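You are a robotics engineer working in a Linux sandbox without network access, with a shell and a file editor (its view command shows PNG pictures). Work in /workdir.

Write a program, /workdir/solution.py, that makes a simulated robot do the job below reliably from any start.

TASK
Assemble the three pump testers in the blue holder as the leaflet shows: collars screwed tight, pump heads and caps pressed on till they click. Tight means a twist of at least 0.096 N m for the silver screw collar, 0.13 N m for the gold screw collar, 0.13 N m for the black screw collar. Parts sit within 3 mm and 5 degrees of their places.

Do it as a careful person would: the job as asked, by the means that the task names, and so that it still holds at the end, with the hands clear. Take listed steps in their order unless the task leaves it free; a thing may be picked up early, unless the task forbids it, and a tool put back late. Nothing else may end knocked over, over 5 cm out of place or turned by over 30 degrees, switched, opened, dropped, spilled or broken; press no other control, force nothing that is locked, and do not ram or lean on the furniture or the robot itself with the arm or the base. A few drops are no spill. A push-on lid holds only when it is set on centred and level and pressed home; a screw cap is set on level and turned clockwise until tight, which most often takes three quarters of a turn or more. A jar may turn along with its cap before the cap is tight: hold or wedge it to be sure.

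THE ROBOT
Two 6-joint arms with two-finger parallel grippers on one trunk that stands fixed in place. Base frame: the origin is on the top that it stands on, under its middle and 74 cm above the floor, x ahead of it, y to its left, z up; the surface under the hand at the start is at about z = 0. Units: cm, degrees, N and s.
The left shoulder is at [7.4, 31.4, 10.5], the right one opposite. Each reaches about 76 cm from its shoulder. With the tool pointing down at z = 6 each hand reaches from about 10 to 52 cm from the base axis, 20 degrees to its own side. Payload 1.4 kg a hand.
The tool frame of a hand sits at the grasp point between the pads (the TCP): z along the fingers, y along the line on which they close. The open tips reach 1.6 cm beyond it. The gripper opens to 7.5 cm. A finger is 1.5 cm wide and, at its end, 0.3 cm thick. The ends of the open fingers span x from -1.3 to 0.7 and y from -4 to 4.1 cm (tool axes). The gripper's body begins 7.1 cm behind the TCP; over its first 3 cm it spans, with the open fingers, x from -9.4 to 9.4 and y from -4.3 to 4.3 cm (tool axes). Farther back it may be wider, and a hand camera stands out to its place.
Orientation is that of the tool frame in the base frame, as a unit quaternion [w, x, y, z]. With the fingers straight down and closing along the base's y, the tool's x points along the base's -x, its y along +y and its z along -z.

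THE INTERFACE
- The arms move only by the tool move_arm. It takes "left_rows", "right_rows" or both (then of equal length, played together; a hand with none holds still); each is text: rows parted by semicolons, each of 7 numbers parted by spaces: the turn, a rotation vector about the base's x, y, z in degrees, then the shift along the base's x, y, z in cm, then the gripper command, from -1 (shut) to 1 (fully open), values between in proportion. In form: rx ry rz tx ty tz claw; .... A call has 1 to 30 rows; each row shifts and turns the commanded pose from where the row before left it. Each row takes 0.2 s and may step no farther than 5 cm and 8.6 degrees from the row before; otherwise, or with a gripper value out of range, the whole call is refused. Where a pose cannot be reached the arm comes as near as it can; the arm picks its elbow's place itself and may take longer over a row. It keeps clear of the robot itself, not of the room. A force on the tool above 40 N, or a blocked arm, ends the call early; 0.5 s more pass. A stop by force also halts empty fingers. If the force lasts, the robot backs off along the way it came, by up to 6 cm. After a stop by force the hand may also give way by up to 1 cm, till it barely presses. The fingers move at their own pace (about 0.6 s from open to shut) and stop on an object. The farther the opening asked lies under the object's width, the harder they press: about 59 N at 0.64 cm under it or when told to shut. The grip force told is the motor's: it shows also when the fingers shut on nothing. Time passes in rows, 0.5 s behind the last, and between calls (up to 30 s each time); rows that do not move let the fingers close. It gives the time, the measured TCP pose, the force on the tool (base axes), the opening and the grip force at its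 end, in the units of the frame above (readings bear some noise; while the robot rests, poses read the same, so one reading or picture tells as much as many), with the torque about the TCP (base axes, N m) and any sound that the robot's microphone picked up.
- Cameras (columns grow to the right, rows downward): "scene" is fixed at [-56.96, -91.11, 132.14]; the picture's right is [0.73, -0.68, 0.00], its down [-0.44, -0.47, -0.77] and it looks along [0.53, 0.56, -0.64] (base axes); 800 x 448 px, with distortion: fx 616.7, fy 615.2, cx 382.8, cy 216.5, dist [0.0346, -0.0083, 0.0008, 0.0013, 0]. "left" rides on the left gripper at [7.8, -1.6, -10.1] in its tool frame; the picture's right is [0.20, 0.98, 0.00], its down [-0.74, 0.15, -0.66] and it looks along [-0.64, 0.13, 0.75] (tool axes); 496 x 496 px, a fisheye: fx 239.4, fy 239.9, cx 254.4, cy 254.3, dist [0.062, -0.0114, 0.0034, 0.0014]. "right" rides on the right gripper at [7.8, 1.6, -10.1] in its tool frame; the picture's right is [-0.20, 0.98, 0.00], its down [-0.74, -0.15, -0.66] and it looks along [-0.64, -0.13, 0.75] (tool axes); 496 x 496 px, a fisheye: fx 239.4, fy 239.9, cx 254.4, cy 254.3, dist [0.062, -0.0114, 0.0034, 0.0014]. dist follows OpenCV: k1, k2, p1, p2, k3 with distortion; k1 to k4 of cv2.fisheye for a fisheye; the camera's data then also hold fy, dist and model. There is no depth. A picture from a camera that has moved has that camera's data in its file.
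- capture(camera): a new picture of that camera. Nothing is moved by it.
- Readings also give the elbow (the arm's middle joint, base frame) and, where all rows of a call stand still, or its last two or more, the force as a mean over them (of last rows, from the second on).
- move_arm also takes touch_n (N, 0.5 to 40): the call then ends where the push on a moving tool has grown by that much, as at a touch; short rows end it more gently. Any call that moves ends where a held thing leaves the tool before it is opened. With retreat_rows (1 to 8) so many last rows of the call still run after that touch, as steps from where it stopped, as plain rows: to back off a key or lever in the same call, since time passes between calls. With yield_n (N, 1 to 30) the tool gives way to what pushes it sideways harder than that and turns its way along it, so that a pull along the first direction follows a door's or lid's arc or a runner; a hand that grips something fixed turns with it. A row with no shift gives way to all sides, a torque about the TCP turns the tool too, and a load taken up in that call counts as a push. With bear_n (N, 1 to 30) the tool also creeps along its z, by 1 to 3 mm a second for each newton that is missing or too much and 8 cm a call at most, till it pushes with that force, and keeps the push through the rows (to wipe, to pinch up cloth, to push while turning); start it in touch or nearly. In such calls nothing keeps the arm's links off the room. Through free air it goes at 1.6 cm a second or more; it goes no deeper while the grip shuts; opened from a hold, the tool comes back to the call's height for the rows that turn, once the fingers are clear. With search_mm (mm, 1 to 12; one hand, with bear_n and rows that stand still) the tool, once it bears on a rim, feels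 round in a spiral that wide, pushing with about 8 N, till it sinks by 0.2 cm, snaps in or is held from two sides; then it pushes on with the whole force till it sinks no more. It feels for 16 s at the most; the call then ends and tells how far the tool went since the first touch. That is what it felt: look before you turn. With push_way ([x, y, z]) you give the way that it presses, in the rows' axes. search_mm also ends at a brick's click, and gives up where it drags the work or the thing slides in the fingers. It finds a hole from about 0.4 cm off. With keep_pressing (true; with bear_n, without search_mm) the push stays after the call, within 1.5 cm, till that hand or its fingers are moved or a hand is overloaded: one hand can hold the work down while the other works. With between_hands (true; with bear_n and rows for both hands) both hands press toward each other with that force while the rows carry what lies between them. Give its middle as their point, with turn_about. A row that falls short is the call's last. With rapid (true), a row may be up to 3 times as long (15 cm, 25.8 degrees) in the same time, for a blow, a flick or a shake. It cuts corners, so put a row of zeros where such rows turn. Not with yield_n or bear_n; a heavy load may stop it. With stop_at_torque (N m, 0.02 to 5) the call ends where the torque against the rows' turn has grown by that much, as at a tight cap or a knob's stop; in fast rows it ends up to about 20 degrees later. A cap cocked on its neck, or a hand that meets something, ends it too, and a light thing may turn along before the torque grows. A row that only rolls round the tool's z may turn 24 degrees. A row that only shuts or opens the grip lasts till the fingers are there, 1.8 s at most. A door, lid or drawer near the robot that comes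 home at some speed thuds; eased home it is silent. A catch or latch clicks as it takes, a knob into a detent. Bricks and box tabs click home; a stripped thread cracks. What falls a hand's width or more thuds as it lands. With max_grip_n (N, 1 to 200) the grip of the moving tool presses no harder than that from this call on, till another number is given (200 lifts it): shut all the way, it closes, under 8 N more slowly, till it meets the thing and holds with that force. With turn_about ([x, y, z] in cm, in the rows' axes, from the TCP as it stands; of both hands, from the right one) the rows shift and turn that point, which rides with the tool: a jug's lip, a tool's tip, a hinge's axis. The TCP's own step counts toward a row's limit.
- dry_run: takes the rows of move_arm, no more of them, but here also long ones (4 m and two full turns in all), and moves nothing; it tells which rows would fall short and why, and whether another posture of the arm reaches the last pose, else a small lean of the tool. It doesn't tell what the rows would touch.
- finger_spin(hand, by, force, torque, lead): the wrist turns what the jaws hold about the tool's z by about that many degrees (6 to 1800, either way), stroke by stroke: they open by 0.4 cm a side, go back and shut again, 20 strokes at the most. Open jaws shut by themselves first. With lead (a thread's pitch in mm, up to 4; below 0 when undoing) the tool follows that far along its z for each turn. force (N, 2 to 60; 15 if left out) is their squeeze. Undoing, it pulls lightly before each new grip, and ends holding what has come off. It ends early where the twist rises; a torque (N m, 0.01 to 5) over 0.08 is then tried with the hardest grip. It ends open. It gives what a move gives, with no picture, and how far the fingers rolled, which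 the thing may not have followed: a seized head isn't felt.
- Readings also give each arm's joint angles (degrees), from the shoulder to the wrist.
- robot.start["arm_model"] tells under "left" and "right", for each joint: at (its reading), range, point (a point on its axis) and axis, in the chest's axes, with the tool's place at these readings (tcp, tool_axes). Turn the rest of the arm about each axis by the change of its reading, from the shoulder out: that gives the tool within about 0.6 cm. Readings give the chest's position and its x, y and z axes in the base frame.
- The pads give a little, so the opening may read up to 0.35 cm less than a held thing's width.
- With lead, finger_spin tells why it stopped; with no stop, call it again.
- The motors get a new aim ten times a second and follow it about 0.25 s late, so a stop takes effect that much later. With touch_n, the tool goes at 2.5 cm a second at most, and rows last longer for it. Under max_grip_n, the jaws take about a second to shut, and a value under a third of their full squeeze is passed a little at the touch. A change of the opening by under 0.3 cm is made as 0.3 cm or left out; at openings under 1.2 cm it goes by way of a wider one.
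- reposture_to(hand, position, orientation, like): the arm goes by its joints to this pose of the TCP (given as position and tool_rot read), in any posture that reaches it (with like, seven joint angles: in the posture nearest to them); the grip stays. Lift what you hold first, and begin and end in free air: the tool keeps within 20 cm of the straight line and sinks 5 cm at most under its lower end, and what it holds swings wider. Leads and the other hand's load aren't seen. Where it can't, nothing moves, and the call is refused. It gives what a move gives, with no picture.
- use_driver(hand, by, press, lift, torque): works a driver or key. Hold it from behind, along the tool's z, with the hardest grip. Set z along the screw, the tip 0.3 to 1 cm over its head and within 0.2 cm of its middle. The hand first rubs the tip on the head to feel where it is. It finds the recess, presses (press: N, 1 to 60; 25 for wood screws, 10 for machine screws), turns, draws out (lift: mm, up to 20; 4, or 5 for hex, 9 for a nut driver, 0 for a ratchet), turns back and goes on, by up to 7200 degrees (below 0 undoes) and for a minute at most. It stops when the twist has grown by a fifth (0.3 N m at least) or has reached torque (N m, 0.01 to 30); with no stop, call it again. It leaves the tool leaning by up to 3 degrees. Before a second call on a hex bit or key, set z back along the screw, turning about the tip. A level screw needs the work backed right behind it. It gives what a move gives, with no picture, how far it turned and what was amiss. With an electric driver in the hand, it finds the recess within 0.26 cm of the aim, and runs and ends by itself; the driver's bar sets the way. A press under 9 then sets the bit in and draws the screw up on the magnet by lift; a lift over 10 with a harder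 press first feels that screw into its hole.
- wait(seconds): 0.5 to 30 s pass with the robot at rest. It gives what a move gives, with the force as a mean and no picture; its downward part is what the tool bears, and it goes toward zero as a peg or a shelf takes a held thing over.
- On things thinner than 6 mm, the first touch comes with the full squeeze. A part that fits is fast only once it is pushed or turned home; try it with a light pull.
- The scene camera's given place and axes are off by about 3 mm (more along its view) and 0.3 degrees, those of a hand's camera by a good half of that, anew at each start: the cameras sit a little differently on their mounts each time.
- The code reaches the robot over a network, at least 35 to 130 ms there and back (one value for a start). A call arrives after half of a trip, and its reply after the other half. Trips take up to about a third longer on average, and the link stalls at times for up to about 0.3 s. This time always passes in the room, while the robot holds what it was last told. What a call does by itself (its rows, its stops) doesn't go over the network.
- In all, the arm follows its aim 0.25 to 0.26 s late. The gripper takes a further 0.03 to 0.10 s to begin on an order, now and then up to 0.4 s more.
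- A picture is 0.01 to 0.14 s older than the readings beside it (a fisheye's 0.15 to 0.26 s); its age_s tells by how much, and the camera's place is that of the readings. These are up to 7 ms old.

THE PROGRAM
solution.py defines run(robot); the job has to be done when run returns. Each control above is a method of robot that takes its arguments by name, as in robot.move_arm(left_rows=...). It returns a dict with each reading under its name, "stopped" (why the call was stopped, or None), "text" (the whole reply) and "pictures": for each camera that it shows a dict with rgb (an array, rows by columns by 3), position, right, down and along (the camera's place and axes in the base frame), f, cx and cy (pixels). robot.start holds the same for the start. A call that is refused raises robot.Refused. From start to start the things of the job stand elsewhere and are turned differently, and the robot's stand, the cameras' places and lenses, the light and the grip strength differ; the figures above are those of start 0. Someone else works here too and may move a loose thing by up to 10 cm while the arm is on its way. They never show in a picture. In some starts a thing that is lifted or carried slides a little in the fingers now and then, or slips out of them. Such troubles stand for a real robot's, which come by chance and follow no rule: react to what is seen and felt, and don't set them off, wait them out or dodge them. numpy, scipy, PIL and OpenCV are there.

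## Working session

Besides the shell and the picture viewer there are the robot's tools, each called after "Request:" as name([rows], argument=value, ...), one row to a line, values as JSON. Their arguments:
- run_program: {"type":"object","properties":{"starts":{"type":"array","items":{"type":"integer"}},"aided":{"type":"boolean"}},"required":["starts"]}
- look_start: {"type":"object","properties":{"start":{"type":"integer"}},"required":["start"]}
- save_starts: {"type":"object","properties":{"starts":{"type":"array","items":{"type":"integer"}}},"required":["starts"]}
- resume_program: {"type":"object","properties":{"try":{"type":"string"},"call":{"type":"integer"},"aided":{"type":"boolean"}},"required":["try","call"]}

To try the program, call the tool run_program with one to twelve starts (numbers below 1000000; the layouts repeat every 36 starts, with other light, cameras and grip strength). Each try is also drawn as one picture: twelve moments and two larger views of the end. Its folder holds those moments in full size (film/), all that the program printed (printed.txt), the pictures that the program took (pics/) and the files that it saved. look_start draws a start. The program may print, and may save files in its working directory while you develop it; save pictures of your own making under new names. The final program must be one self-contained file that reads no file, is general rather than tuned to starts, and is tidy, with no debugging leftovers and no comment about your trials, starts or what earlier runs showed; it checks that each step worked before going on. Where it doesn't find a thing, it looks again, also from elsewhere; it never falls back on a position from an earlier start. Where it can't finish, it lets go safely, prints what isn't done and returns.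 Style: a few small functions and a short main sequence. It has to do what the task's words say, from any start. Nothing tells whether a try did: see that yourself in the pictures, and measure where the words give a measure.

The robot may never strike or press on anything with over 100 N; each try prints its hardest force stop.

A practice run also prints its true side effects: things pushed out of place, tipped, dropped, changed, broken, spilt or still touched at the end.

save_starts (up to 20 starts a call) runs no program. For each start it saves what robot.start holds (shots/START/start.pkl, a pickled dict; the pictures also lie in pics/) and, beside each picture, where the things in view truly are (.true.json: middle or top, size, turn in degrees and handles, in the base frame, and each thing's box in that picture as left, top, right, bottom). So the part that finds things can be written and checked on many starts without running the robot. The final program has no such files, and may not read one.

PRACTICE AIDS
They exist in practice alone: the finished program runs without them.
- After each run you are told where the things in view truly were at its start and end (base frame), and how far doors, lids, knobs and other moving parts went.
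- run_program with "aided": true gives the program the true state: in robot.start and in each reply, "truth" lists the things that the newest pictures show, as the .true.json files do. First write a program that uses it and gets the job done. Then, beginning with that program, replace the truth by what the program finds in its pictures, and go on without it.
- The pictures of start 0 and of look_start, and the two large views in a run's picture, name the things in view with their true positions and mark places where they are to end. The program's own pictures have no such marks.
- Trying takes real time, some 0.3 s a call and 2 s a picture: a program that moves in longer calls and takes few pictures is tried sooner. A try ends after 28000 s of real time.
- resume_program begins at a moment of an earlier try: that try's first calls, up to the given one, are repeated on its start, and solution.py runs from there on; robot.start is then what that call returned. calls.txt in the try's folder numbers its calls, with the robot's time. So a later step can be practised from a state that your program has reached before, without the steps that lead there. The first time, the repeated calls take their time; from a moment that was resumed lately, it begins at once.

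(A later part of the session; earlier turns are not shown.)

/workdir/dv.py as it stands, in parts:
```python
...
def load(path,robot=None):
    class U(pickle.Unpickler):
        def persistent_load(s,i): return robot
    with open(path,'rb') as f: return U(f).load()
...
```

Request:
run_program(starts=[107,129,134,103,108,109,110,112,113,114,115,116], aided=true)

```text
start 107: the program ran to its end; ended at 1927 s after 1279 calls; force stops 0; side effects: none; picture: runs/041_start107/film.png
truly, at the start (base frame, cm): serum tester bottle middle [13.0, -22.2, 4.1], turned 78.0 degrees; foundation tester bottle middle [10.0, -7.7, 4.6], turned 175.0 degrees; medium dip tube pump middle [33.0, 50.0, 8.0], turned -90.0 degrees; cleanser tester bottle middle [34.6, 9.6, 5.3], turned 69.0 degrees; long dip tube pump middle [33.0, 44.0, 7.3], turned -90.0 degrees; silver screw collar middle [17.3, -0.4, 0.9], turned 163.0 degrees; silver pump head middle [12.8, 43.7, 0.8], turned 6.0 degrees; silver rimmed cap middle [12.5, 13.5, 1.4], turned -144.0 degrees; gold screw collar middle [21.2, -8.9, 0.9], turned 79.0 degrees; gold pump head middle [33.1, 15.9, 0.8], turned -15.0 degrees; gold rimmed cap middle [17.2, 37.6, 1.6], turned 149.0 degrees; black screw collar middle [13.1, 5.5, 0.9], turned -13.0 degrees; black pump head middle [33.6, 25.5, 0.8], turned 11.0 degrees; black rimmed cap middle [41.8, -35.4, 1.8], turned 168.0 degrees; tester leaflet middle [49.6, -9.6, 13.3], turned -90.0 degrees; carton leaflet middle [45.6, 36.0, 13.3], turned 90.0 degrees
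truly, at the end (base frame, cm): serum tester bottle middle [26.6, 21.4, 4.7], turned 90.0 degrees; short dip tube pump middle [26.7, 21.4, 6.5], turned -150.0 degrees; foundation tester bottle middle [26.7, 13.1, 5.2], turned -90.0 degrees; medium dip tube pump middle [26.7, 13.0, 6.9], turned -178.0 degrees; cleanser tester bottle middle [26.6, 4.5, 5.9], turned 89.0 degrees; silver screw collar middle [26.6, 21.4, 8.4], turned -167.0 degrees; silver pump head middle [26.7, 21.4, 11.4], turned -84.0 degrees; silver rimmed cap middle [26.6, 21.4, 10.4], turned 91.0 degrees; gold screw collar middle [26.7, 13.1, 9.4], turned 101.0 degrees; gold rimmed cap middle [26.7, 13.1, 11.4], turned -176.0 degrees; black screw collar middle [26.6, 4.5, 10.8], turned 7.0 degrees; black pump head middle [26.6, 4.5, 13.8], turned 11.0 degrees; black rimmed cap middle [26.6, 4.5, 12.8], turned -53.0 degrees; carton leaflet middle [45.6, 36.0, 13.3], turned 90.0 degrees
truly, parts that move: brown shipping carton left top flap turns from 90 (shut) to 0 (open) degrees: 0 at the start, 0 to 0 on the way, 0 at the end; brown shipping carton front top flap turns from 90 (shut) to 0 (open) degrees: 0 at the start, 0 to 0 on the way, 0 at the end; brown shipping carton back top flap turns from 90 (shut) to 0 (open) degrees: 0 at the start, 0 to 0 on the way, 0 at the end
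[363 489] Trying again: no free way for the left arm.
[366 502] Trying again: no free way for the left arm.
[1004 1529] Trying again: the cleanser cap is not where it was.
[1279 1927] All three testers are assembled.
[1279 1927] fbo0 cbo10 sbo0 spu0 fpu0 cpu0 sco0 fco0 cco0 she5 fhe0 che1 fca1 cca6 sca0 cpu 231

start 129: the program ran to its end; ended at 1966 s after 1237 calls; force stops 0; side effects: none; picture: runs/041_start129/film.png
truly, at the start (base frame, cm): serum tester bottle middle [15.2, -13.5, 4.1], turned -112.0 degrees; foundation tester bottle middle [23.1, -13.5, 4.6], turned -84.0 degrees; medium dip tube pump middle [38.0, 45.0, 8.0], turned -90.0 degrees; cleanser tester bottle middle [25.3, -33.3, 5.3], turned -70.0 degrees; long dip tube pump middle [38.0, 39.0, 7.3], turned -90.0 degrees; silver screw collar middle [20.5, 1.8, 0.9], turned -54.0 degrees; silver pump head middle [14.2, 24.7, 0.8], turned 1.0 degrees; silver rimmed cap middle [11.0, 5.7, 1.4], turned 56.0 degrees; gold screw collar middle [13.3, 13.6, 0.9], turned 159.0 degrees; gold rimmed cap middle [34.1, 56.4, 1.6], turned 120.0 degrees; black screw collar middle [47.1, -41.9, 0.9], turned -3.0 degrees; black pump head middle [25.5, 28.3, 0.8], turned -179.0 degrees; black rimmed cap middle [21.9, 11.2, 1.8], turned 18.0 degrees; tester leaflet middle [46.0, -15.0, 13.3], turned -97.0 degrees; carton leaflet middle [50.6, 31.0, 13.3], turned 90.0 degrees; eye cream box middle [71.0, -28.5, 1.7], turned 90.0 degrees
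truly, at the end (base frame, cm): serum tester bottle middle [31.6, 16.5, 4.7], turned -90.0 degrees; short dip tube pump middle [31.6, 16.5, 6.5], turned -136.0 degrees; foundation tester bottle middle [31.6, 8.0, 5.2], turned -90.0 degrees; medium dip tube pump middle [31.6, 8.1, 6.9], turned -174.0 degrees; cleanser tester bottle middle [31.6, -0.5, 5.9], turned -90.0 degrees; long dip tube pump middle [31.6, -0.5, 7.6], turned -172.0 degrees; silver screw collar middle [31.6, 16.5, 8.4], turned -18.0 degrees; silver pump head middle [31.6, 16.5, 11.4], turned 89.0 degrees; silver rimmed cap middle [31.6, 16.5, 10.4], turned -177.0 degrees; gold screw collar middle [31.6, 8.0, 9.4], turned 173.0 degrees; gold pump head middle [31.6, 8.1, 12.4], turned -128.0 degrees; gold rimmed cap middle [31.6, 8.0, 11.4], turned 131.0 degrees; black screw collar middle [31.6, -0.5, 10.8], turned 68.0 degrees; black pump head middle [31.6, -0.5, 13.8], turned 130.0 degrees; black rimmed cap middle [31.6, -0.5, 12.8], turned 70.0 degrees; carton leaflet middle [50.6, 31.0, 13.3], turned 90.0 degrees
truly, parts that move: brown shipping carton front top flap turns from 90 (shut) to 0 (open) degrees: 0 at the start, 0 to 0 on the way, 0 at the end; brown shipping carton left top flap turns from 90 (shut) to 0 (open) degrees: 0 at the start, 0 to 0 on the way, 0 at the end; brown shipping carton back top flap turns from 90 (shut) to 0 (open) degrees: 0 at the start, 0 to 0 on the way, 0 at the end
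[644 999] Trying again: the cleanser collar is not where it was.
[1027 1590] Trying again: the serum cap does not click.
[1182 1876] Trying again: the foundation cap lies otherwise than thought.
[1237 1966] All three testers are assembled.
[1237 1966] sbo1 fbo0 cbo1 spu0 fpu0 cpu0 sco2 fco1 cco0 che0 she1 fhe1 sca0 cca6 fca1 cpu 118

start 134: the program ran to its end; ended at 2218 s after 1672 calls; force stops 0; side effects: none; picture: runs/041_start134/film.png
truly, at the start (base frame, cm): serum tester bottle middle [23.3, -3.5, 4.1], turned -11.0 degrees; short dip tube pump middle [38.0, 43.0, 8.5], turned -90.0 degrees; foundation tester bottle middle [12.6, -8.6, 4.6], turned 76.0 degrees; medium dip tube pump middle [38.0, 55.0, 8.0], turned -90.0 degrees; cleanser tester bottle middle [36.5, -4.7, 5.3], turned -144.0 degrees; long dip tube pump middle [38.0, 49.0, 7.3], turned -90.0 degrees; silver screw collar middle [34.7, -15.7, 0.9], turned -122.0 degrees; silver pump head middle [11.4, 23.7, 0.8], turned 169.0 degrees; silver rimmed cap middle [19.5, 30.7, 1.4], turned -161.0 degrees; gold screw collar middle [15.7, 11.4, 0.9], turned 78.0 degrees; gold pump head middle [15.3, 46.4, 0.8], turned 96.0 degrees; gold rimmed cap middle [20.3, 20.6, 1.6], turned 40.0 degrees; black screw collar middle [17.7, -18.1, 0.9], turned -41.0 degrees; black pump head middle [23.0, 40.8, 0.8], turned -46.0 degrees; black rimmed cap middle [27.8, -20.2, 1.8], turned 173.0 degrees; tester leaflet middle [51.7, -2.8, 13.3], turned -90.0 degrees
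truly, at the end (base frame, cm): serum tester bottle middle [31.6, 26.5, 4.7], turned 90.0 degrees; short dip tube pump middle [31.5, 26.4, 6.5], turned -86.0 degrees; foundation tester bottle middle [31.6, 18.0, 5.2], turned 90.0 degrees; medium dip tube pump middle [31.7, 18.0, 6.9], turned -173.0 degrees; cleanser tester bottle middle [31.6, 9.4, 5.9], turned -90.0 degrees; long dip tube pump middle [31.6, 9.5, 7.6], turned 179.0 degrees; silver screw collar middle [31.6, 26.5, 8.4], turned -104.0 degrees; silver pump head middle [31.5, 26.4, 11.4], turned -94.0 degrees; silver rimmed cap middle [31.6, 26.5, 10.4], turned -164.0 degrees; gold screw collar middle [31.6, 18.0, 9.4], turned 102.0 degrees; gold pump head middle [31.7, 18.0, 12.4], turned 15.0 degrees; gold rimmed cap middle [31.6, 18.0, 11.4], turned -128.0 degrees; black screw collar middle [31.6, 9.4, 10.8], turned -16.0 degrees; black pump head middle [31.6, 9.5, 13.8], turned -118.0 degrees; black rimmed cap middle [31.6, 9.4, 12.8], turned -155.0 degrees; carton leaflet middle [50.8, 41.0, 13.3], turned 90.0 degrees
truly, parts that move: brown shipping carton back top flap turns from 90 (shut) to 0 (open) degrees: 0 at the start, 0 to 0 on the way, 0 at the end; brown shipping carton left top flap turns from 90 (shut) to 0 (open) degrees: 0 at the start, 0 to 0 on the way, 0 at the end; brown shipping carton front top flap turns from 90 (shut) to 0 (open) degrees: 0 at the start, 0 to 0 on the way, 0 at the end
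[1645 2177] Trying again: the serum cap does not click.
[1672 2218] All three testers are assembled.
[1672 2218] sbo0 fbo0 cbo0 spu0 fpu0 cpu0 fco0 cco1 sco6 fhe1 che0 she2 fca0 cca1 ! sca0 cpu 358

start 103: the program ran to its end; ended at 1957 s after 1217 calls; force stops 0; side effects: none; picture: runs/041_start103/film.png
truly, at the start (base frame, cm): serum tester bottle middle [16.8, -20.3, 4.1], turned -163.0 degrees; short dip tube pump middle [38.0, 43.0, 8.5], turned -90.0 degrees; foundation tester bottle middle [15.4, 5.1, 4.6], turned -149.0 degrees; medium dip tube pump middle [38.0, 55.0, 8.0], turned -90.0 degrees; cleanser tester bottle middle [26.5, -0.4, 5.3], turned 115.0 degrees; long dip tube pump middle [38.0, 49.0, 7.3], turned -90.0 degrees; silver screw collar middle [34.3, -8.3, 0.9], turned -130.0 degrees; silver pump head middle [17.8, 32.5, 0.8], turned 70.0 degrees; silver rimmed cap middle [17.3, 16.5, 1.4], turned -56.0 degrees; gold screw collar middle [6.6, -7.1, 0.9], turned -112.0 degrees; gold pump head middle [36.2, 66.7, 0.8], turned 57.0 degrees; gold rimmed cap middle [22.7, 38.0, 1.6], turned -87.0 degrees; black screw collar middle [35.3, -2.9, 0.9], turned -85.0 degrees; black pump head middle [12.9, 26.7, 0.8], turned -108.0 degrees; black rimmed cap middle [23.9, 9.6, 1.8], turned 166.0 degrees; carton leaflet middle [50.6, 41.0, 13.3], turned 90.0 degrees
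truly, at the end (base frame, cm): serum tester bottle middle [31.6, 26.5, 4.7], turned -90.0 degrees; short dip tube pump middle [31.5, 26.5, 6.5], turned -122.0 degrees; foundation tester bottle middle [31.6, 18.0, 5.2], turned -90.0 degrees; medium dip tube pump middle [31.6, 18.0, 6.9], turned -169.0 degrees; cleanser tester bottle middle [31.6, 9.5, 5.9], turned 89.0 degrees; long dip tube pump middle [31.6, 9.5, 7.7], turned -164.0 degrees; silver screw collar middle [31.6, 26.5, 8.4], turned -78.0 degrees; silver pump head middle [31.5, 26.5, 11.4], turned 57.0 degrees; silver rimmed cap middle [31.6, 26.5, 10.4], turned -165.0 degrees; gold screw collar middle [31.6, 18.0, 9.4], turned 171.0 degrees; gold pump head middle [31.6, 18.0, 12.4], turned -24.0 degrees; gold rimmed cap middle [31.6, 18.0, 11.4], turned 121.0 degrees; black screw collar middle [31.6, 9.5, 10.8], turned -77.0 degrees; black pump head middle [31.6, 9.5, 13.8], turned -105.0 degrees; black rimmed cap middle [31.6, 9.5, 12.8], turned -60.0 degrees; carton leaflet middle [50.6, 41.0, 13.3], turned 90.0 degrees
truly, parts that move: brown shipping carton left top flap turns from 90 (shut) to 0 (open) degrees: 0 at the start, 0 to 0 on the way, 0 at the end; brown shipping carton back top flap turns from 90 (shut) to 0 (open) degrees: 0 at the start, 0 to 0 on the way, 0 at the end
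[1111 1780] Trying again: the serum cap does not click.
[1188 1905] Trying again: the cleanser cap does not click.
[1217 1956] All three testers are assembled.
[1217 1956] fbo2 cbo0 sbo0 spu0 fpu0 cpu0 sco0 cco0 fco1 fhe0 che0 she0 fca0 sca0 cca0 cpu 143

start 108: the program ran to its end; ended at 1764 s after 1129 calls; force stops 0; side effects: none; picture: runs/041_start108/film.png
truly, at the start (base frame, cm): serum tester bottle middle [17.2, -17.8, 4.1], turned -126.0 degrees; short dip tube pump middle [38.0, 43.0, 8.5], turned -90.0 degrees; foundation tester bottle middle [7.9, 9.1, 4.6], turned -122.0 degrees; medium dip tube pump middle [38.0, 55.0, 8.0], turned -90.0 degrees; cleanser tester bottle middle [20.6, 11.1, 5.3], turned -100.0 degrees; long dip tube pump middle [38.0, 49.0, 7.3], turned -90.0 degrees; silver screw collar middle [38.8, 7.8, 0.9], turned -180.0 degrees; silver pump head middle [16.7, 20.6, 0.8], turned 100.0 degrees; silver rimmed cap middle [22.1, 54.2, 1.4], turned 144.0 degrees; gold screw collar middle [39.2, -12.5, 0.9], turned -171.0 degrees; gold pump head middle [15.1, 15.8, 0.8], turned 45.0 degrees; gold rimmed cap middle [37.5, 29.1, 1.6], turned -85.0 degrees; black screw collar middle [26.8, -7.7, 0.9], turned 69.0 degrees; black pump head middle [13.0, 45.3, 0.8], turned -45.0 degrees; black rimmed cap middle [38.0, 17.4, 1.8], turned -8.0 degrees; tester leaflet middle [54.1, -11.0, 13.3], turned -88.0 degrees
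truly, at the end (base frame, cm): serum tester bottle middle [31.7, 26.6, 4.7], turned -90.0 degrees; short dip tube pump middle [31.7, 26.6, 6.5], turned -144.0 degrees; foundation tester bottle middle [31.6, 18.0, 5.2], turned -90.0 degrees; medium dip tube pump middle [31.6, 18.0, 6.9], turned -170.0 degrees; cleanser tester bottle middle [31.6, 9.5, 5.9], turned -91.0 degrees; long dip tube pump middle [31.7, 9.4, 7.6], turned -160.0 degrees; silver screw collar middle [31.7, 26.6, 8.4], turned -149.0 degrees; silver pump head middle [31.7, 26.6, 11.4], turned 128.0 degrees; silver rimmed cap middle [31.7, 26.6, 10.4], turned -143.0 degrees; gold screw collar middle [31.6, 18.0, 9.4], turned -147.0 degrees; gold pump head middle [31.6, 18.0, 12.4], turned 77.0 degrees; gold rimmed cap middle [31.6, 18.0, 11.4], turned 66.0 degrees; black screw collar middle [31.6, 9.5, 10.8], turned 77.0 degrees; black pump head middle [31.7, 9.4, 13.8], turned -141.0 degrees; black rimmed cap middle [31.6, 9.5, 12.8], turned 144.0 degrees; carton leaflet middle [50.6, 41.0, 13.3], turned 90.0 degrees
[692 1080] Trying again: the foundation collar is not where it was.
[1129 1764] All three testers are assembled.
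[1129 1764] fbo9 cbo0 sbo0 spu0 fpu0 cpu0 sco0 cco0 fco0 she0 fhe0 che0 sca0 cca1 fca0 cpu 125

start 109: the program ran to its end; ended at 1768 s after 1134 calls; force stops 0; side effects: none; picture: runs/041_start109/film.png
truly, at the start (base frame, cm): serum tester bottle middle [39.6, -30.7, 4.1], turned 74.0 degrees; short dip tube pump middle [38.0, 43.0, 8.5], turned -90.0 degrees; foundation tester bottle middle [12.1, -9.9, 4.6], turned 68.0 degrees; medium dip tube pump middle [38.0, 55.0, 8.0], turned -90.0 degrees; cleanser tester bottle middle [30.8, -4.4, 5.3], turned 118.0 degrees; long dip tube pump middle [38.0, 49.0, 7.3], turned -90.0 degrees; silver screw collar middle [26.1, -22.2, 0.9], turned -108.0 degrees; silver rimmed cap middle [14.8, 50.4, 1.4], turned -117.0 degrees; gold screw collar middle [14.0, 22.7, 0.9], turned 14.0 degrees; gold pump head middle [21.3, 32.5, 0.8], turned -141.0 degrees; gold rimmed cap middle [23.1, 44.4, 1.6], turned 106.0 degrees; black screw collar middle [15.2, -3.0, 0.9], turned -52.0 degrees; black pump head middle [14.3, 16.8, 0.8], turned -91.0 degrees; black rimmed cap middle [31.7, -33.9, 1.8], turned 106.0 degrees; tester leaflet middle [47.5, -4.6, 13.3], turned -92.0 degrees; carton leaflet middle [50.6, 41.0, 13.3], turned 90.0 degrees
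truly, at the end (base frame, cm): serum tester bottle middle [31.6, 26.5, 4.7], turned -89.0 degrees; short dip tube pump middle [31.6, 26.5, 6.5], turned -137.0 degrees; foundation tester bottle middle [31.6, 18.0, 5.2], turned 90.0 degrees; medium dip tube pump middle [31.6, 17.9, 6.9], turned -167.0 degrees; cleanser tester bottle middle [31.6, 9.5, 5.9], turned 89.0 degrees; long dip tube pump middle [31.5, 9.5, 7.6], turned -167.0 degrees; silver screw collar middle [31.6, 26.5, 8.4], turned -62.0 degrees; silver pump head middle [31.6, 26.5, 11.4], turned 143.0 degrees; silver rimmed cap middle [31.6, 26.5, 10.4], turned 100.0 degrees; gold screw collar middle [31.6, 18.0, 9.4], turned 0.0 degrees; gold pump head middle [31.6, 17.9, 12.4], turned -177.0 degrees; gold rimmed cap middle [31.6, 18.0, 11.4], turned -167.0 degrees; black screw collar middle [31.6, 9.5, 10.8], turned -74.0 degrees; black pump head middle [31.5, 9.5, 13.8], turned -82.0 degrees; black rimmed cap middle [31.6, 9.5, 12.8], turned -60.0 degrees; carton leaflet middle [50.6, 41.0, 13.3], turned 90.0 degrees
truly, parts that move: brown shipping carton back top flap turns from 90 (shut) to 0 (open) degrees: 0 at the start, 0 to 0 on the way, 0 at the end; brown shipping carton front top flap turns from 90 (shut) to 0 (open) degrees: 0 at the start, 0 to 0 on the way, 0 at the end
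[1134 1768] All three testers are assembled.
[1134 1768] fbo0 cbo3 sbo0 spu0 fpu0 cpu0 cco0 sco0 fco0 she0 fhe3 che0 cca1 fca6 sca3 cpu 109

start 110: the program ran to its end; ended at 1721 s after 1063 calls; force stops 0; side effects: none; picture: runs/041_start110/film.png
truly, at the start (base frame, cm): serum tester bottle middle [29.7, -4.9, 4.1], turned -119.0 degrees; short dip tube pump middle [38.0, 43.0, 8.5], turned -90.0 degrees; foundation tester bottle middle [38.7, 11.0, 4.6], turned 89.0 degrees; medium dip tube pump middle [38.0, 55.0, 8.0], turned -90.0 degrees; cleanser tester bottle middle [21.4, 5.9, 5.3], turned 27.0 degrees; long dip tube pump middle [38.0, 49.0, 7.3], turned -90.0 degrees; silver screw collar middle [17.3, -12.9, 0.9], turned -146.0 degrees; silver pump head middle [18.5, 33.4, 0.8], turned -91.0 degrees; silver rimmed cap middle [29.9, 36.6, 1.4], turned 37.0 degrees; gold screw collar middle [25.6, -13.6, 0.9], turned 86.0 degrees; gold pump head middle [20.7, 44.0, 0.8], turned 180.0 degrees; gold rimmed cap middle [16.6, 19.5, 1.6], turned -72.0 degrees; black screw collar middle [29.7, -31.1, 0.9], turned 161.0 degrees; black pump head middle [23.1, 29.7, 0.8], turned -120.0 degrees; black rimmed cap middle [32.9, -13.3, 1.8], turned -119.0 degrees; carton leaflet middle [50.6, 41.0, 13.3], turned 90.0 degrees
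truly, at the end (base frame, cm): serum tester bottle middle [31.6, 26.5, 4.7], turned -90.0 degrees; short dip tube pump middle [31.6, 26.5, 6.5], turned -138.0 degrees; foundation tester bottle middle [31.6, 18.0, 5.2], turned 90.0 degrees; medium dip tube pump middle [31.6, 17.9, 6.9], turned -159.0 degrees; cleanser tester bottle middle [31.6, 9.5, 5.9], turned 90.0 degrees; silver screw collar middle [31.6, 26.5, 8.4], turned -70.0 degrees; silver pump head middle [31.6, 26.5, 11.4], turned -123.0 degrees; silver rimmed cap middle [31.6, 26.5, 10.4], turned 97.0 degrees; gold screw collar middle [31.6, 18.0, 9.4], turned 125.0 degrees; gold pump head middle [31.6, 17.9, 12.4], turned 114.0 degrees; gold rimmed cap middle [31.6, 18.0, 11.4], turned -152.0 degrees; black screw collar middle [31.6, 9.5, 10.8], turned -158.0 degrees; black pump head middle [31.6, 9.6, 13.8], turned -165.0 degrees; black rimmed cap middle [31.6, 9.5, 12.8], turned 170.0 degrees; carton leaflet middle [50.6, 41.0, 13.3], turned 90.0 degrees
truly, parts that move: brown shipping carton left top flap turns from 90 (shut) to 0 (open) degrees: 0 at the start, 0 to 0 on the way, 0 at the end; brown shipping carton front top flap turns from 90 (shut) to 0 (open) degrees: 0 at the start, 0 to 0 on the way, 0 at the end; brown shipping carton back top flap turns from 90 (shut) to 0 (open) degrees: 0 at the start, 0 to 0 on the way, 0 at the end
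[1063 1721] All three testers are assembled.
[1063 1721] sbo0 fbo1 cbo0 spu0 fpu0 cpu0 sco1 fco0 cco0 she0 fhe0 che0 fca5 cca0 sca0 cpu 92

start 112: the program ran to its end; ended at 2300 s after 1495 calls; force stops 0; side effects: none; picture: runs/041_start112/film.png
truly, at the start (base frame, cm): serum tester bottle middle [16.9, 2.8, 4.1], turned -109.0 degrees; foundation tester bottle middle [22.3, -4.3, 4.6], turned 48.0 degrees; medium dip tube pump middle [38.0, 55.0, 8.0], turned -90.0 degrees; cleanser tester bottle middle [29.9, -6.0, 5.3], turned 136.0 degrees; long dip tube pump middle [38.0, 49.0, 7.3], turned -90.0 degrees; silver screw collar middle [23.2, 2.6, 0.9], turned -56.0 degrees; silver pump head middle [19.7, 27.6, 0.8], turned 169.0 degrees; silver rimmed cap middle [10.3, 46.3, 1.4], turned 88.0 degrees; gold screw collar middle [34.5, -13.9, 0.9], turned -59.0 degrees; gold pump head middle [30.7, 53.1, 0.8], turned -9.0 degrees; gold rimmed cap middle [19.5, 50.6, 1.6], turned 104.0 degrees; black screw collar middle [37.3, 11.3, 0.9], turned -25.0 degrees; black pump head middle [24.6, 58.5, 0.8], turned 66.0 degrees; black rimmed cap middle [9.4, -9.0, 1.8], turned -71.0 degrees; tester leaflet middle [54.3, -8.4, 13.3], turned -90.0 degrees; carton leaflet middle [50.6, 41.0, 13.3], turned 90.0 degrees
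truly, at the end (base frame, cm): serum tester bottle middle [31.6, 26.5, 4.7], turned -90.0 degrees; short dip tube pump middle [31.6, 26.5, 6.5], turned -135.0 degrees; foundation tester bottle middle [31.7, 18.0, 5.2], turned 90.0 degrees; medium dip tube pump middle [31.7, 18.0, 6.9], turned -166.0 degrees; cleanser tester bottle middle [31.6, 9.5, 5.9], turned 89.0 degrees; long dip tube pump middle [31.6, 9.5, 7.6], turned -175.0 degrees; silver screw collar middle [31.6, 26.5, 8.4], turned -10.0 degrees; silver pump head middle [31.6, 26.5, 11.4], turned 172.0 degrees; silver rimmed cap middle [31.6, 26.5, 10.4], turned 114.0 degrees; gold screw collar middle [31.7, 18.0, 9.4], turned -50.0 degrees; gold pump head middle [31.7, 18.0, 12.4], turned -83.0 degrees; gold rimmed cap middle [31.7, 18.0, 11.4], turned -163.0 degrees; black screw collar middle [31.6, 9.5, 10.8], turned -34.0 degrees; black pump head middle [31.6, 9.5, 13.8], turned -30.0 degrees; black rimmed cap middle [31.6, 9.5, 12.8], turned 171.0 degrees; carton leaflet middle [50.6, 41.0, 13.3], turned 90.0 degrees
truly, parts that move: brown shipping carton left top flap turns from 90 (shut) to 0 (open) degrees: 0 at the start, 0 to 0 on the way, 0 at the end; brown shipping carton back top flap turns from 90 (shut) to 0 (open) degrees: 0 at the start, 0 to 0 on the way, 0 at the end; brown shipping carton front top flap turns from 90 (shut) to 0 (open) degrees: 0 at the start, 0 to 0 on the way, 0 at the end; brown shipping carton right top flap turns from 90 (shut) to 0 (open) degrees: -0 at the start, -0 to -0 on the way, -0 at the end
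[627 992] Trying again: the cleanser collar is not where it was.
[700 1101] Trying again: the cleanser collar is not where it was.
[773 1207] Trying again: the cleanser collar is not where it was.
[1495 2300] All three testers are assembled.
[1495 2300] sbo0 fbo0 cbo0 spu0 fpu0 cpu0 sco4 fco2 cco0 she0 che1 fhe0 fca5 sca1 cca3 cpu 255

start 113: the program ran to its end; ended at 1793 s after 1096 calls; force stops 0; side effects: none; picture: runs/041_start113/film.png
truly, at the start (base frame, cm): foundation tester bottle middle [31.8, -52.7, 4.6], turned -44.0 degrees; medium dip tube pump middle [38.0, 15.0, 8.0], turned -90.0 degrees; cleanser tester bottle middle [48.5, -71.5, 5.3], turned 115.0 degrees; long dip tube pump middle [38.0, 9.0, 7.3], turned -90.0 degrees; silver screw collar middle [37.0, -21.8, 0.9], turned 166.0 degrees; silver pump head middle [6.7, 8.5, 0.8], turned 70.0 degrees; silver rimmed cap middle [30.7, -0.5, 1.4], turned 75.0 degrees; gold screw collar middle [18.8, -44.7, 0.9], turned -172.0 degrees; gold pump head middle [15.6, -14.3, 0.8], turned -82.0 degrees; gold rimmed cap middle [22.5, -3.5, 1.6], turned -86.0 degrees; black screw collar middle [39.4, -30.4, 0.9], turned -51.0 degrees; black pump head middle [18.0, 6.7, 0.8], turned 109.0 degrees; black rimmed cap middle [14.3, -52.1, 1.8], turned 44.0 degrees; tester leaflet middle [53.9, -44.5, 13.3], turned -90.0 degrees; carton leaflet middle [50.6, 1.0, 13.3], turned 90.0 degrees; label feeder middle [77.9, 21.5, 3.8], turned 90.0 degrees
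truly, at the end (base frame, cm): medium dip tube pump middle [31.6, -22.0, 6.9], turned -134.0 degrees; cleanser tester bottle middle [31.7, -30.5, 5.9], turned 90.0 degrees; long dip tube pump middle [31.7, -30.5, 7.6], turned -154.0 degrees; silver rimmed cap middle [31.7, -13.5, 10.4], turned 177.0 degrees; gold pump head middle [31.6, -22.0, 12.4], turned -109.0 degrees; gold rimmed cap middle [31.6, -22.0, 11.4], turned 154.0 degrees; black screw collar middle [31.7, -30.5, 10.8], turned -96.0 degrees; black pump head middle [31.7, -30.5, 13.8], turned 66.0 degrees; black rimmed cap middle [31.7, -30.5, 12.8], turned -127.0 degrees; tester leaflet middle [53.9, -44.5, 13.3], turned -90.0 degrees
truly, parts that move: brown shipping carton left top flap turns from 90 (shut) to 0 (open) degrees: 0 at the start, 0 to 0 on the way, 0 at the end; brown shipping carton back top flap turns from 90 (shut) to 0 (open) degrees: 0 at the start, 0 to 0 on the way, 0 at the end
[1096 1793] All three testers are assembled.
[1096 1793] fbo0 sbo0 cbo0 spu0 cpu0 fpu0 sco0 fco0 cco0 fhe0 che0 she2 cca0 fca4 sca0 cpu 140

start 114: the program ran to its end; ended at 1874 s after 1351 calls; force stops 0; side effects: none; picture: runs/041_start114/film.png
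truly, at the start (base frame, cm): serum tester bottle middle [26.8, -8.1, 4.1], turned -91.0 degrees; short dip tube pump middle [33.0, 38.0, 8.5], turned -90.0 degrees; foundation tester bottle middle [15.7, -29.5, 4.6], turned 4.0 degrees; medium dip tube pump middle [33.0, 50.0, 8.0], turned -90.0 degrees; cleanser tester bottle middle [17.4, -11.5, 5.3], turned -152.0 degrees; long dip tube pump middle [33.0, 44.0, 7.3], turned -90.0 degrees; silver screw collar middle [23.7, -16.8, 0.9], turned 126.0 degrees; silver pump head middle [33.0, 18.7, 0.8], turned -5.0 degrees; silver rimmed cap middle [16.6, 0.3, 1.4], turned -160.0 degrees; gold screw collar middle [12.0, 16.2, 0.9], turned -86.0 degrees; gold pump head middle [18.4, 15.3, 0.8], turned 51.0 degrees; gold rimmed cap middle [25.4, 56.3, 1.6], turned -172.0 degrees; black screw collar middle [34.6, -0.9, 0.9], turned 162.0 degrees; black pump head middle [13.2, 24.9, 0.8], turned 177.0 degrees; black rimmed cap middle [33.0, 7.8, 1.8], turned -114.0 degrees; tester leaflet middle [49.3, -13.3, 13.3], turned -91.0 degrees
truly, at the end (base frame, cm): serum tester bottle middle [26.6, 21.5, 4.7], turned -89.0 degrees; foundation tester bottle middle [26.7, 13.0, 5.2], turned 90.0 degrees; medium dip tube pump middle [26.7, 13.0, 6.9], turned -170.0 degrees; cleanser tester bottle middle [26.6, 4.5, 5.9], turned -91.0 degrees; long dip tube pump middle [26.6, 4.5, 7.6], turned -167.0 degrees; silver screw collar middle [26.6, 21.5, 8.4], turned 160.0 degrees; silver pump head middle [26.6, 21.5, 11.4], turned -72.0 degrees; silver rimmed cap middle [26.6, 21.5, 10.4], turned 90.0 degrees; gold screw collar middle [26.7, 13.0, 9.4], turned -71.0 degrees; gold pump head middle [26.7, 13.0, 12.4], turned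 60.0 degrees; gold rimmed cap middle [26.7, 13.0, 11.4], turned -173.0 degrees; black screw collar middle [26.6, 4.5, 10.8], turned 144.0 degrees; black pump head middle [26.6, 4.5, 13.8], turned 172.0 degrees; black rimmed cap middle [26.6, 4.5, 12.8], turned 135.0 degrees; carton leaflet middle [45.6, 36.0, 13.3], turned 90.0 degrees
[884 1294] Trying again: the fingers do not hold the cleanser head.
[1026 1370] Trying again: the cleanser head is not where it was.
[1351 1874] All three testers are assembled.
[1351 1874] sbo0 cbo0 fbo0 spu0 fpu0 cpu0 sco0 fco0 cco0 fhe0 she1 che0 fca2 sca0 cca1 cpu 188

start 115: the program ran to its end; ended at 1806 s after 1174 calls; force stops 0; side effects: none; picture: runs/041_start115/film.png
truly, at the start (base frame, cm): serum tester bottle middle [13.7, -47.7, 4.1], turned 35.0 degrees; short dip tube pump middle [38.0, 3.0, 8.5], turned -90.0 degrees; foundation tester bottle middle [37.9, -48.4, 4.6], turned -8.0 degrees; medium dip tube pump middle [38.0, 15.0, 8.0], turned -90.0 degrees; cleanser tester bottle middle [22.4, -72.6, 5.3], turned 26.0 degrees; long dip tube pump middle [38.0, 9.0, 7.3], turned -90.0 degrees; silver screw collar middle [35.2, -57.8, 0.9], turned -66.0 degrees; silver pump head middle [38.4, -20.5, 0.8], turned -11.0 degrees; silver rimmed cap middle [17.4, 6.8, 1.4], turned 173.0 degrees; gold screw collar middle [19.0, -12.2, 0.9], turned -154.0 degrees; gold pump head middle [23.1, -23.3, 0.8], turned -163.0 degrees; gold rimmed cap middle [31.0, 0.0, 1.6], turned 111.0 degrees; black screw collar middle [29.1, -53.6, 0.9], turned 113.0 degrees; black pump head middle [11.3, -6.5, 0.8], turned -59.0 degrees; black rimmed cap middle [21.1, -29.0, 1.8], turned 72.0 degrees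; tester leaflet middle [51.2, -48.4, 13.3], turned -89.0 degrees
truly, at the end (base frame, cm): short dip tube pump middle [31.7, -13.4, 6.5], turned -132.0 degrees; medium dip tube pump middle [31.7, -22.0, 6.9], turned -168.0 degrees; long dip tube pump middle [31.7, -30.6, 7.7], turned -176.0 degrees; silver pump head middle [31.7, -13.4, 11.4], turned -9.0 degrees; gold rimmed cap middle [31.7, -22.0, 11.4], turned 115.0 degrees; black rimmed cap middle [31.6, -30.5, 12.8], turned 161.0 degrees; tester leaflet middle [51.2, -48.4, 13.3], turned -89.0 degrees
[939 1417] Trying again: the cleanser cap does not click.
[1054 1603] Trying again: the serum cap does not click.
[1079 1639] Trying again: the foundation cap is not where it was.
[1174 1806] All three testers are assembled.
[1174 1806] sbo0 fbo1 cbo0 spu0 cpu0 fpu0 sco0 fco4 cco0 che0 fhe0 she0 cca0 sca0 fca0 cpu 103

start 116: the program ran to its end; ended at 1642 s after 1045 calls; force stops 0; side effects: none; picture: runs/041_start116/film.png
truly, at the start (base frame, cm): serum tester bottle middle [23.7, -30.2, 4.1], turned 106.0 degrees; short dip tube pump middle [38.0, 23.0, 8.5], turned -90.0 degrees; foundation tester bottle middle [24.4, -15.4, 4.6], turned 154.0 degrees; medium dip tube pump middle [38.0, 35.0, 8.0], turned -90.0 degrees; cleanser tester bottle middle [16.4, -46.8, 5.3], turned 94.0 degrees; long dip tube pump middle [38.0, 29.0, 7.3], turned -90.0 degrees; silver screw collar middle [19.0, -36.6, 0.9], turned 144.0 degrees; silver pump head middle [13.8, 33.4, 0.8], turned 65.0 degrees; silver rimmed cap middle [21.6, 14.8, 1.4], turned -132.0 degrees; gold screw collar middle [40.0, -10.9, 0.9], turned 102.0 degrees; gold pump head middle [13.1, 21.5, 0.8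], turned 108.0 degrees; gold rimmed cap middle [14.9, 0.9, 1.6], turned -13.0 degrees; black screw collar middle [15.9, -11.7, 0.9], turned -18.0 degrees; black pump head middle [23.4, 32.3, 0.8], turned -111.0 degrees; black rimmed cap middle [31.9, -39.1, 1.8], turned 144.0 degrees; tester leaflet middle [54.1, -23.4, 13.3], turned -90.0 degrees
truly, at the end (base frame, cm): serum tester bottle middle [31.6, 6.5, 4.7], turned 90.0 degrees; short dip tube pump middle [31.6, 6.5, 6.5], turned -129.0 degrees; foundation tester bottle middle [31.7, -2.0, 5.2], turned 90.0 degrees; cleanser tester bottle middle [31.6, -10.5, 5.9], turned 89.0 degrees; silver screw collar middle [31.6, 6.5, 8.4], turned -143.0 degrees; silver pump head middle [31.6, 6.5, 11.4], turned -135.0 degrees; silver rimmed cap middle [31.6, 6.5, 10.4], turned 74.0 degrees; gold screw collar middle [31.7, -2.0, 9.4], turned 111.0 degrees; gold pump head middle [31.7, -2.0, 12.4], turned 72.0 degrees; gold rimmed cap middle [31.7, -2.0, 11.4], turned 176.0 degrees; black screw collar middle [31.6, -10.5, 10.8], turned -48.0 degrees; black pump head middle [31.6, -10.5, 13.8], turned -147.0 degrees; black rimmed cap middle [31.6, -10.5, 12.8], turned -85.0 degrees; tester leaflet middle [54.1, -23.4, 13.3], turned -90.0 degrees; carton leaflet middle [50.6, 21.0, 13.3], turned 90.0 degrees
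truly, parts that move: brown shipping carton front top flap turns from 90 (shut) to 0 (open) degrees: 0 at the start, 0 to 0 on the way, 0 at the end
[1045 1642] All three testers are assembled.
[1045 1642] sbo0 fbo0 cbo1 spu0 fpu0 cpu0 sco1 fco0 cco3 che0 fhe0 she0 sca0 fca0 cca2 cpu 82
```

```bash
cd /workdir && cat > chk.py <<'E'
import pickle,sys,glob,numpy as np
Z={'serum tester bottle':4.7,'foundation tester bottle':5.2,'cleanser tester bottle':5.9,'short dip tube pump':6.5,'medium dip tube pump':6.95,'long dip tube pump':7.65,
'silver screw collar':8.4,'gold screw collar':9.4,'black screw collar':10.8,'silver pump head':11.4,'gold pump head':12.4,'black pump head':13.8,'silver rimmed cap':10.4,'gold rimmed cap':11.4,'black rimmed cap':12.8}
for d in sorted(glob.glob(f'runs/{sys.argv[1]}_*')):
    T={}
    for x in pickle.load(open(d+'/log.pkl','rb')):
        t=x['r'].get('truth')
        if t:
            for y in (t['things'] if isinstance(t,dict) else t): T[y['name']]=dict(y,n=x['n'])
    print(d,' '.join(f"{T[k]['centre'][2]-z:+.2f}/{T[k]['tilt']}" for k,z in Z.items()))
E
python3 chk.py 041; ls runs/041_start107 start0 start0/pics; cat mem.txt | head -30
```

```text
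runs/041_start103 +0.00/0 +0.00/0 +0.00/0 +0.00/0 -0.05/0 +0.05/0 +0.00/0 +0.00/0 +0.00/0 +0.00/0 +0.00/0 +0.00/0 +0.00/0 +0.00/0 +0.00/0
runs/041_start107 +0.00/0 +0.00/0 +0.00/0 +0.00/0 -0.05/0 -0.05/0 +0.00/0 +0.00/0 +0.00/0 +0.00/0 +0.00/0 +0.00/0 +0.00/0 +0.00/0 +0.00/0
runs/041_start108 +0.00/0 +0.00/0 +0.00/0 +0.00/0 -0.05/0 -0.05/0 +0.00/0 +0.00/0 +0.00/0 +0.00/0 +0.00/0 +0.00/0 +0.00/0 +0.00/0 +0.00/0
runs/041_start109 +0.00/0 +0.00/0 +0.00/0 +0.00/0 -0.05/0 -0.05/0 +0.00/0 +0.00/0 +0.00/0 +0.00/0 +0.00/0 +0.00/0 +0.00/0 +0.00/0 +0.00/0
runs/041_start110 +0.00/0 +0.00/0 +0.00/0 +0.00/0 -0.05/0 -0.05/0 +0.00/0 +0.00/0 +0.00/0 +0.00/0 +0.00/0 +0.00/0 +0.00/0 +0.00/0 +0.00/0
runs/041_start112 +0.00/0 +0.00/0 +0.00/0 +0.00/0 -0.05/0 -0.05/0 +0.00/0 +0.00/0 +0.00/0 +0.00/0 +0.00/0 +0.00/0 +0.00/0 +0.00/0 +0.00/0
runs/041_start113 +0.00/0 +0.00/0 +0.00/0 +0.00/0 -0.05/0 -0.05/0 +0.00/0 +0.00/0 +0.00/0 +0.00/0 +0.00/0 +0.00/0 +0.00/0 +0.00/0 +0.00/0
runs/041_start114 +0.00/0 +0.00/0 +0.00/0 +0.00/0 -0.05/0 -0.05/0 +0.00/0 +0.00/0 +0.00/0 +0.00/0 +0.00/0 +0.00/0 +0.00/0 +0.00/0 +0.00/0
runs/041_start115 +0.00/0 +0.00/0 +0.00/0 +0.00/0 -0.05/0 +0.05/0 +0.00/0 +0.00/0 +0.00/0 +0.00/0 +0.00/0 +0.00/0 +0.00/0 +0.00/0 +0.00/0
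runs/041_start116 +0.00/0 +0.00/0 +0.00/0 +0.00/0 -0.05/0 -0.05/0 +0.00/0 +0.00/0 +0.00/0 +0.00/0 +0.00/0 +0.00/0 +0.00/0 +0.00/0 +0.00/0
runs/041_start129 +0.00/0 +0.00/0 +0.00/0 +0.00/0 -0.05/0 -0.05/0 +0.00/0 +0.00/0 +0.00/0 +0.00/0 +0.00/0 +0.00/0 +0.00/0 +0.00/0 +0.00/0
runs/041_start134 +0.00/0 +0.00/0 +0.00/0 +0.00/0 -0.05/0 -0.05/0 +0.00/0 +0.00/0 +0.00/0 +0.00/0 +0.00/0 +0.00/0 +0.00/0 +0.00/0 +0.00/0
runs/041_start107:
calls.txt
ck_1041.pkl
ck_1098.pkl
ck_1205.pkl
ck_1229.pkl
ck_124.pkl
ck_151.pkl
ck_198.pkl
ck_343.pkl
ck_382.pkl
ck_424.pkl
ck_469.pkl
ck_515.pkl
ck_561.pkl
ck_656.pkl
ck_749.pkl
ck_852.pkl
ck_912.pkl
ck_953.pkl
ck_998.pkl
film
film.png
log.pkl
pics
printed.txt
shots.pkl
solution.py
trace.txt

start0:
pics

start0/pics:
000_left.json
000_left.png
000_right.json
000_right.png
000_scene.json
000_scene.png
16:28:22 342 1 0.73 0.85 0.47 3/124 8558
16:29:22 790 25 0.53 0.76 0.46 2/156 8625
16:30:22 1103 25 0.36 0.66 0.44 1/157 8635
16:31:22 1544 25 3.40 1.38 0.70 9/157 8644
16:32:22 1679 25 5.23 2.28 1.05 8/157 8653
16:33:23 1767 25 3.00 2.25 1.12 1/157 8662
16:34:23 1768 25 1.42 1.94 1.09 1/155 8671
16:35:23 1778 25 1.07 1.73 1.07 2/158 8683
16:36:23 1785 25 0.46 1.44 1.01 1/158 8692
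16:37:23 1728 25 0.17 1.17 0.94 2/158 8701
16:38:23 1734 25 0.18 0.99 0.89 1/158 8710
16:39:23 1751 25 0.16 0.84 0.84 2/158 8719
16:40:23 1751 25 0.12 0.70 0.79 2/156 8728
16:41:23 1755 25 0.20 0.60 0.75 2/156 8737
16:42:23 1766 25 0.07 0.49 0.70 2/156 8746
16:43:23 1777 25 0.02 0.40 0.66 3/156 8755
16:44:23 1789 25 0.06 0.34 0.62 2/156 8764
16:45:23 1829 25 0.21 0.33 0.60 3/155 8773
16:46:23 1815 25 0.24 0.33 0.58 2/155 8782
16:47:23 1807 25 0.21 0.33 0.57 1/155 8791
16:48:23 1812 25 0.16 0.28 0.53 2/156 8801
16:49:23 1823 25 0.06 0.23 0.50 2/156 8810
16:50:23 1824 25 0.14 0.23 0.48 2/157 8820
16:51:23 1823 25 0.20 0.22 0.46 2/157 8829
16:52:23 1597 21 0.37 0.28 0.46 1/153 8848
16:53:23 1593 21 0.13 0.22 0.43 2/152 8857
16:54:23 1598 21 0.05 0.18 0.40 2/152 8866
16:55:23 1387 18 0.10 0.18 0.38 1/149 8876
16:56:23 1382 18 0.09 0.16 0.36 3/149 8894
16:57:23 1379 17 0.10 0.14 0.34 2/146 8903
```

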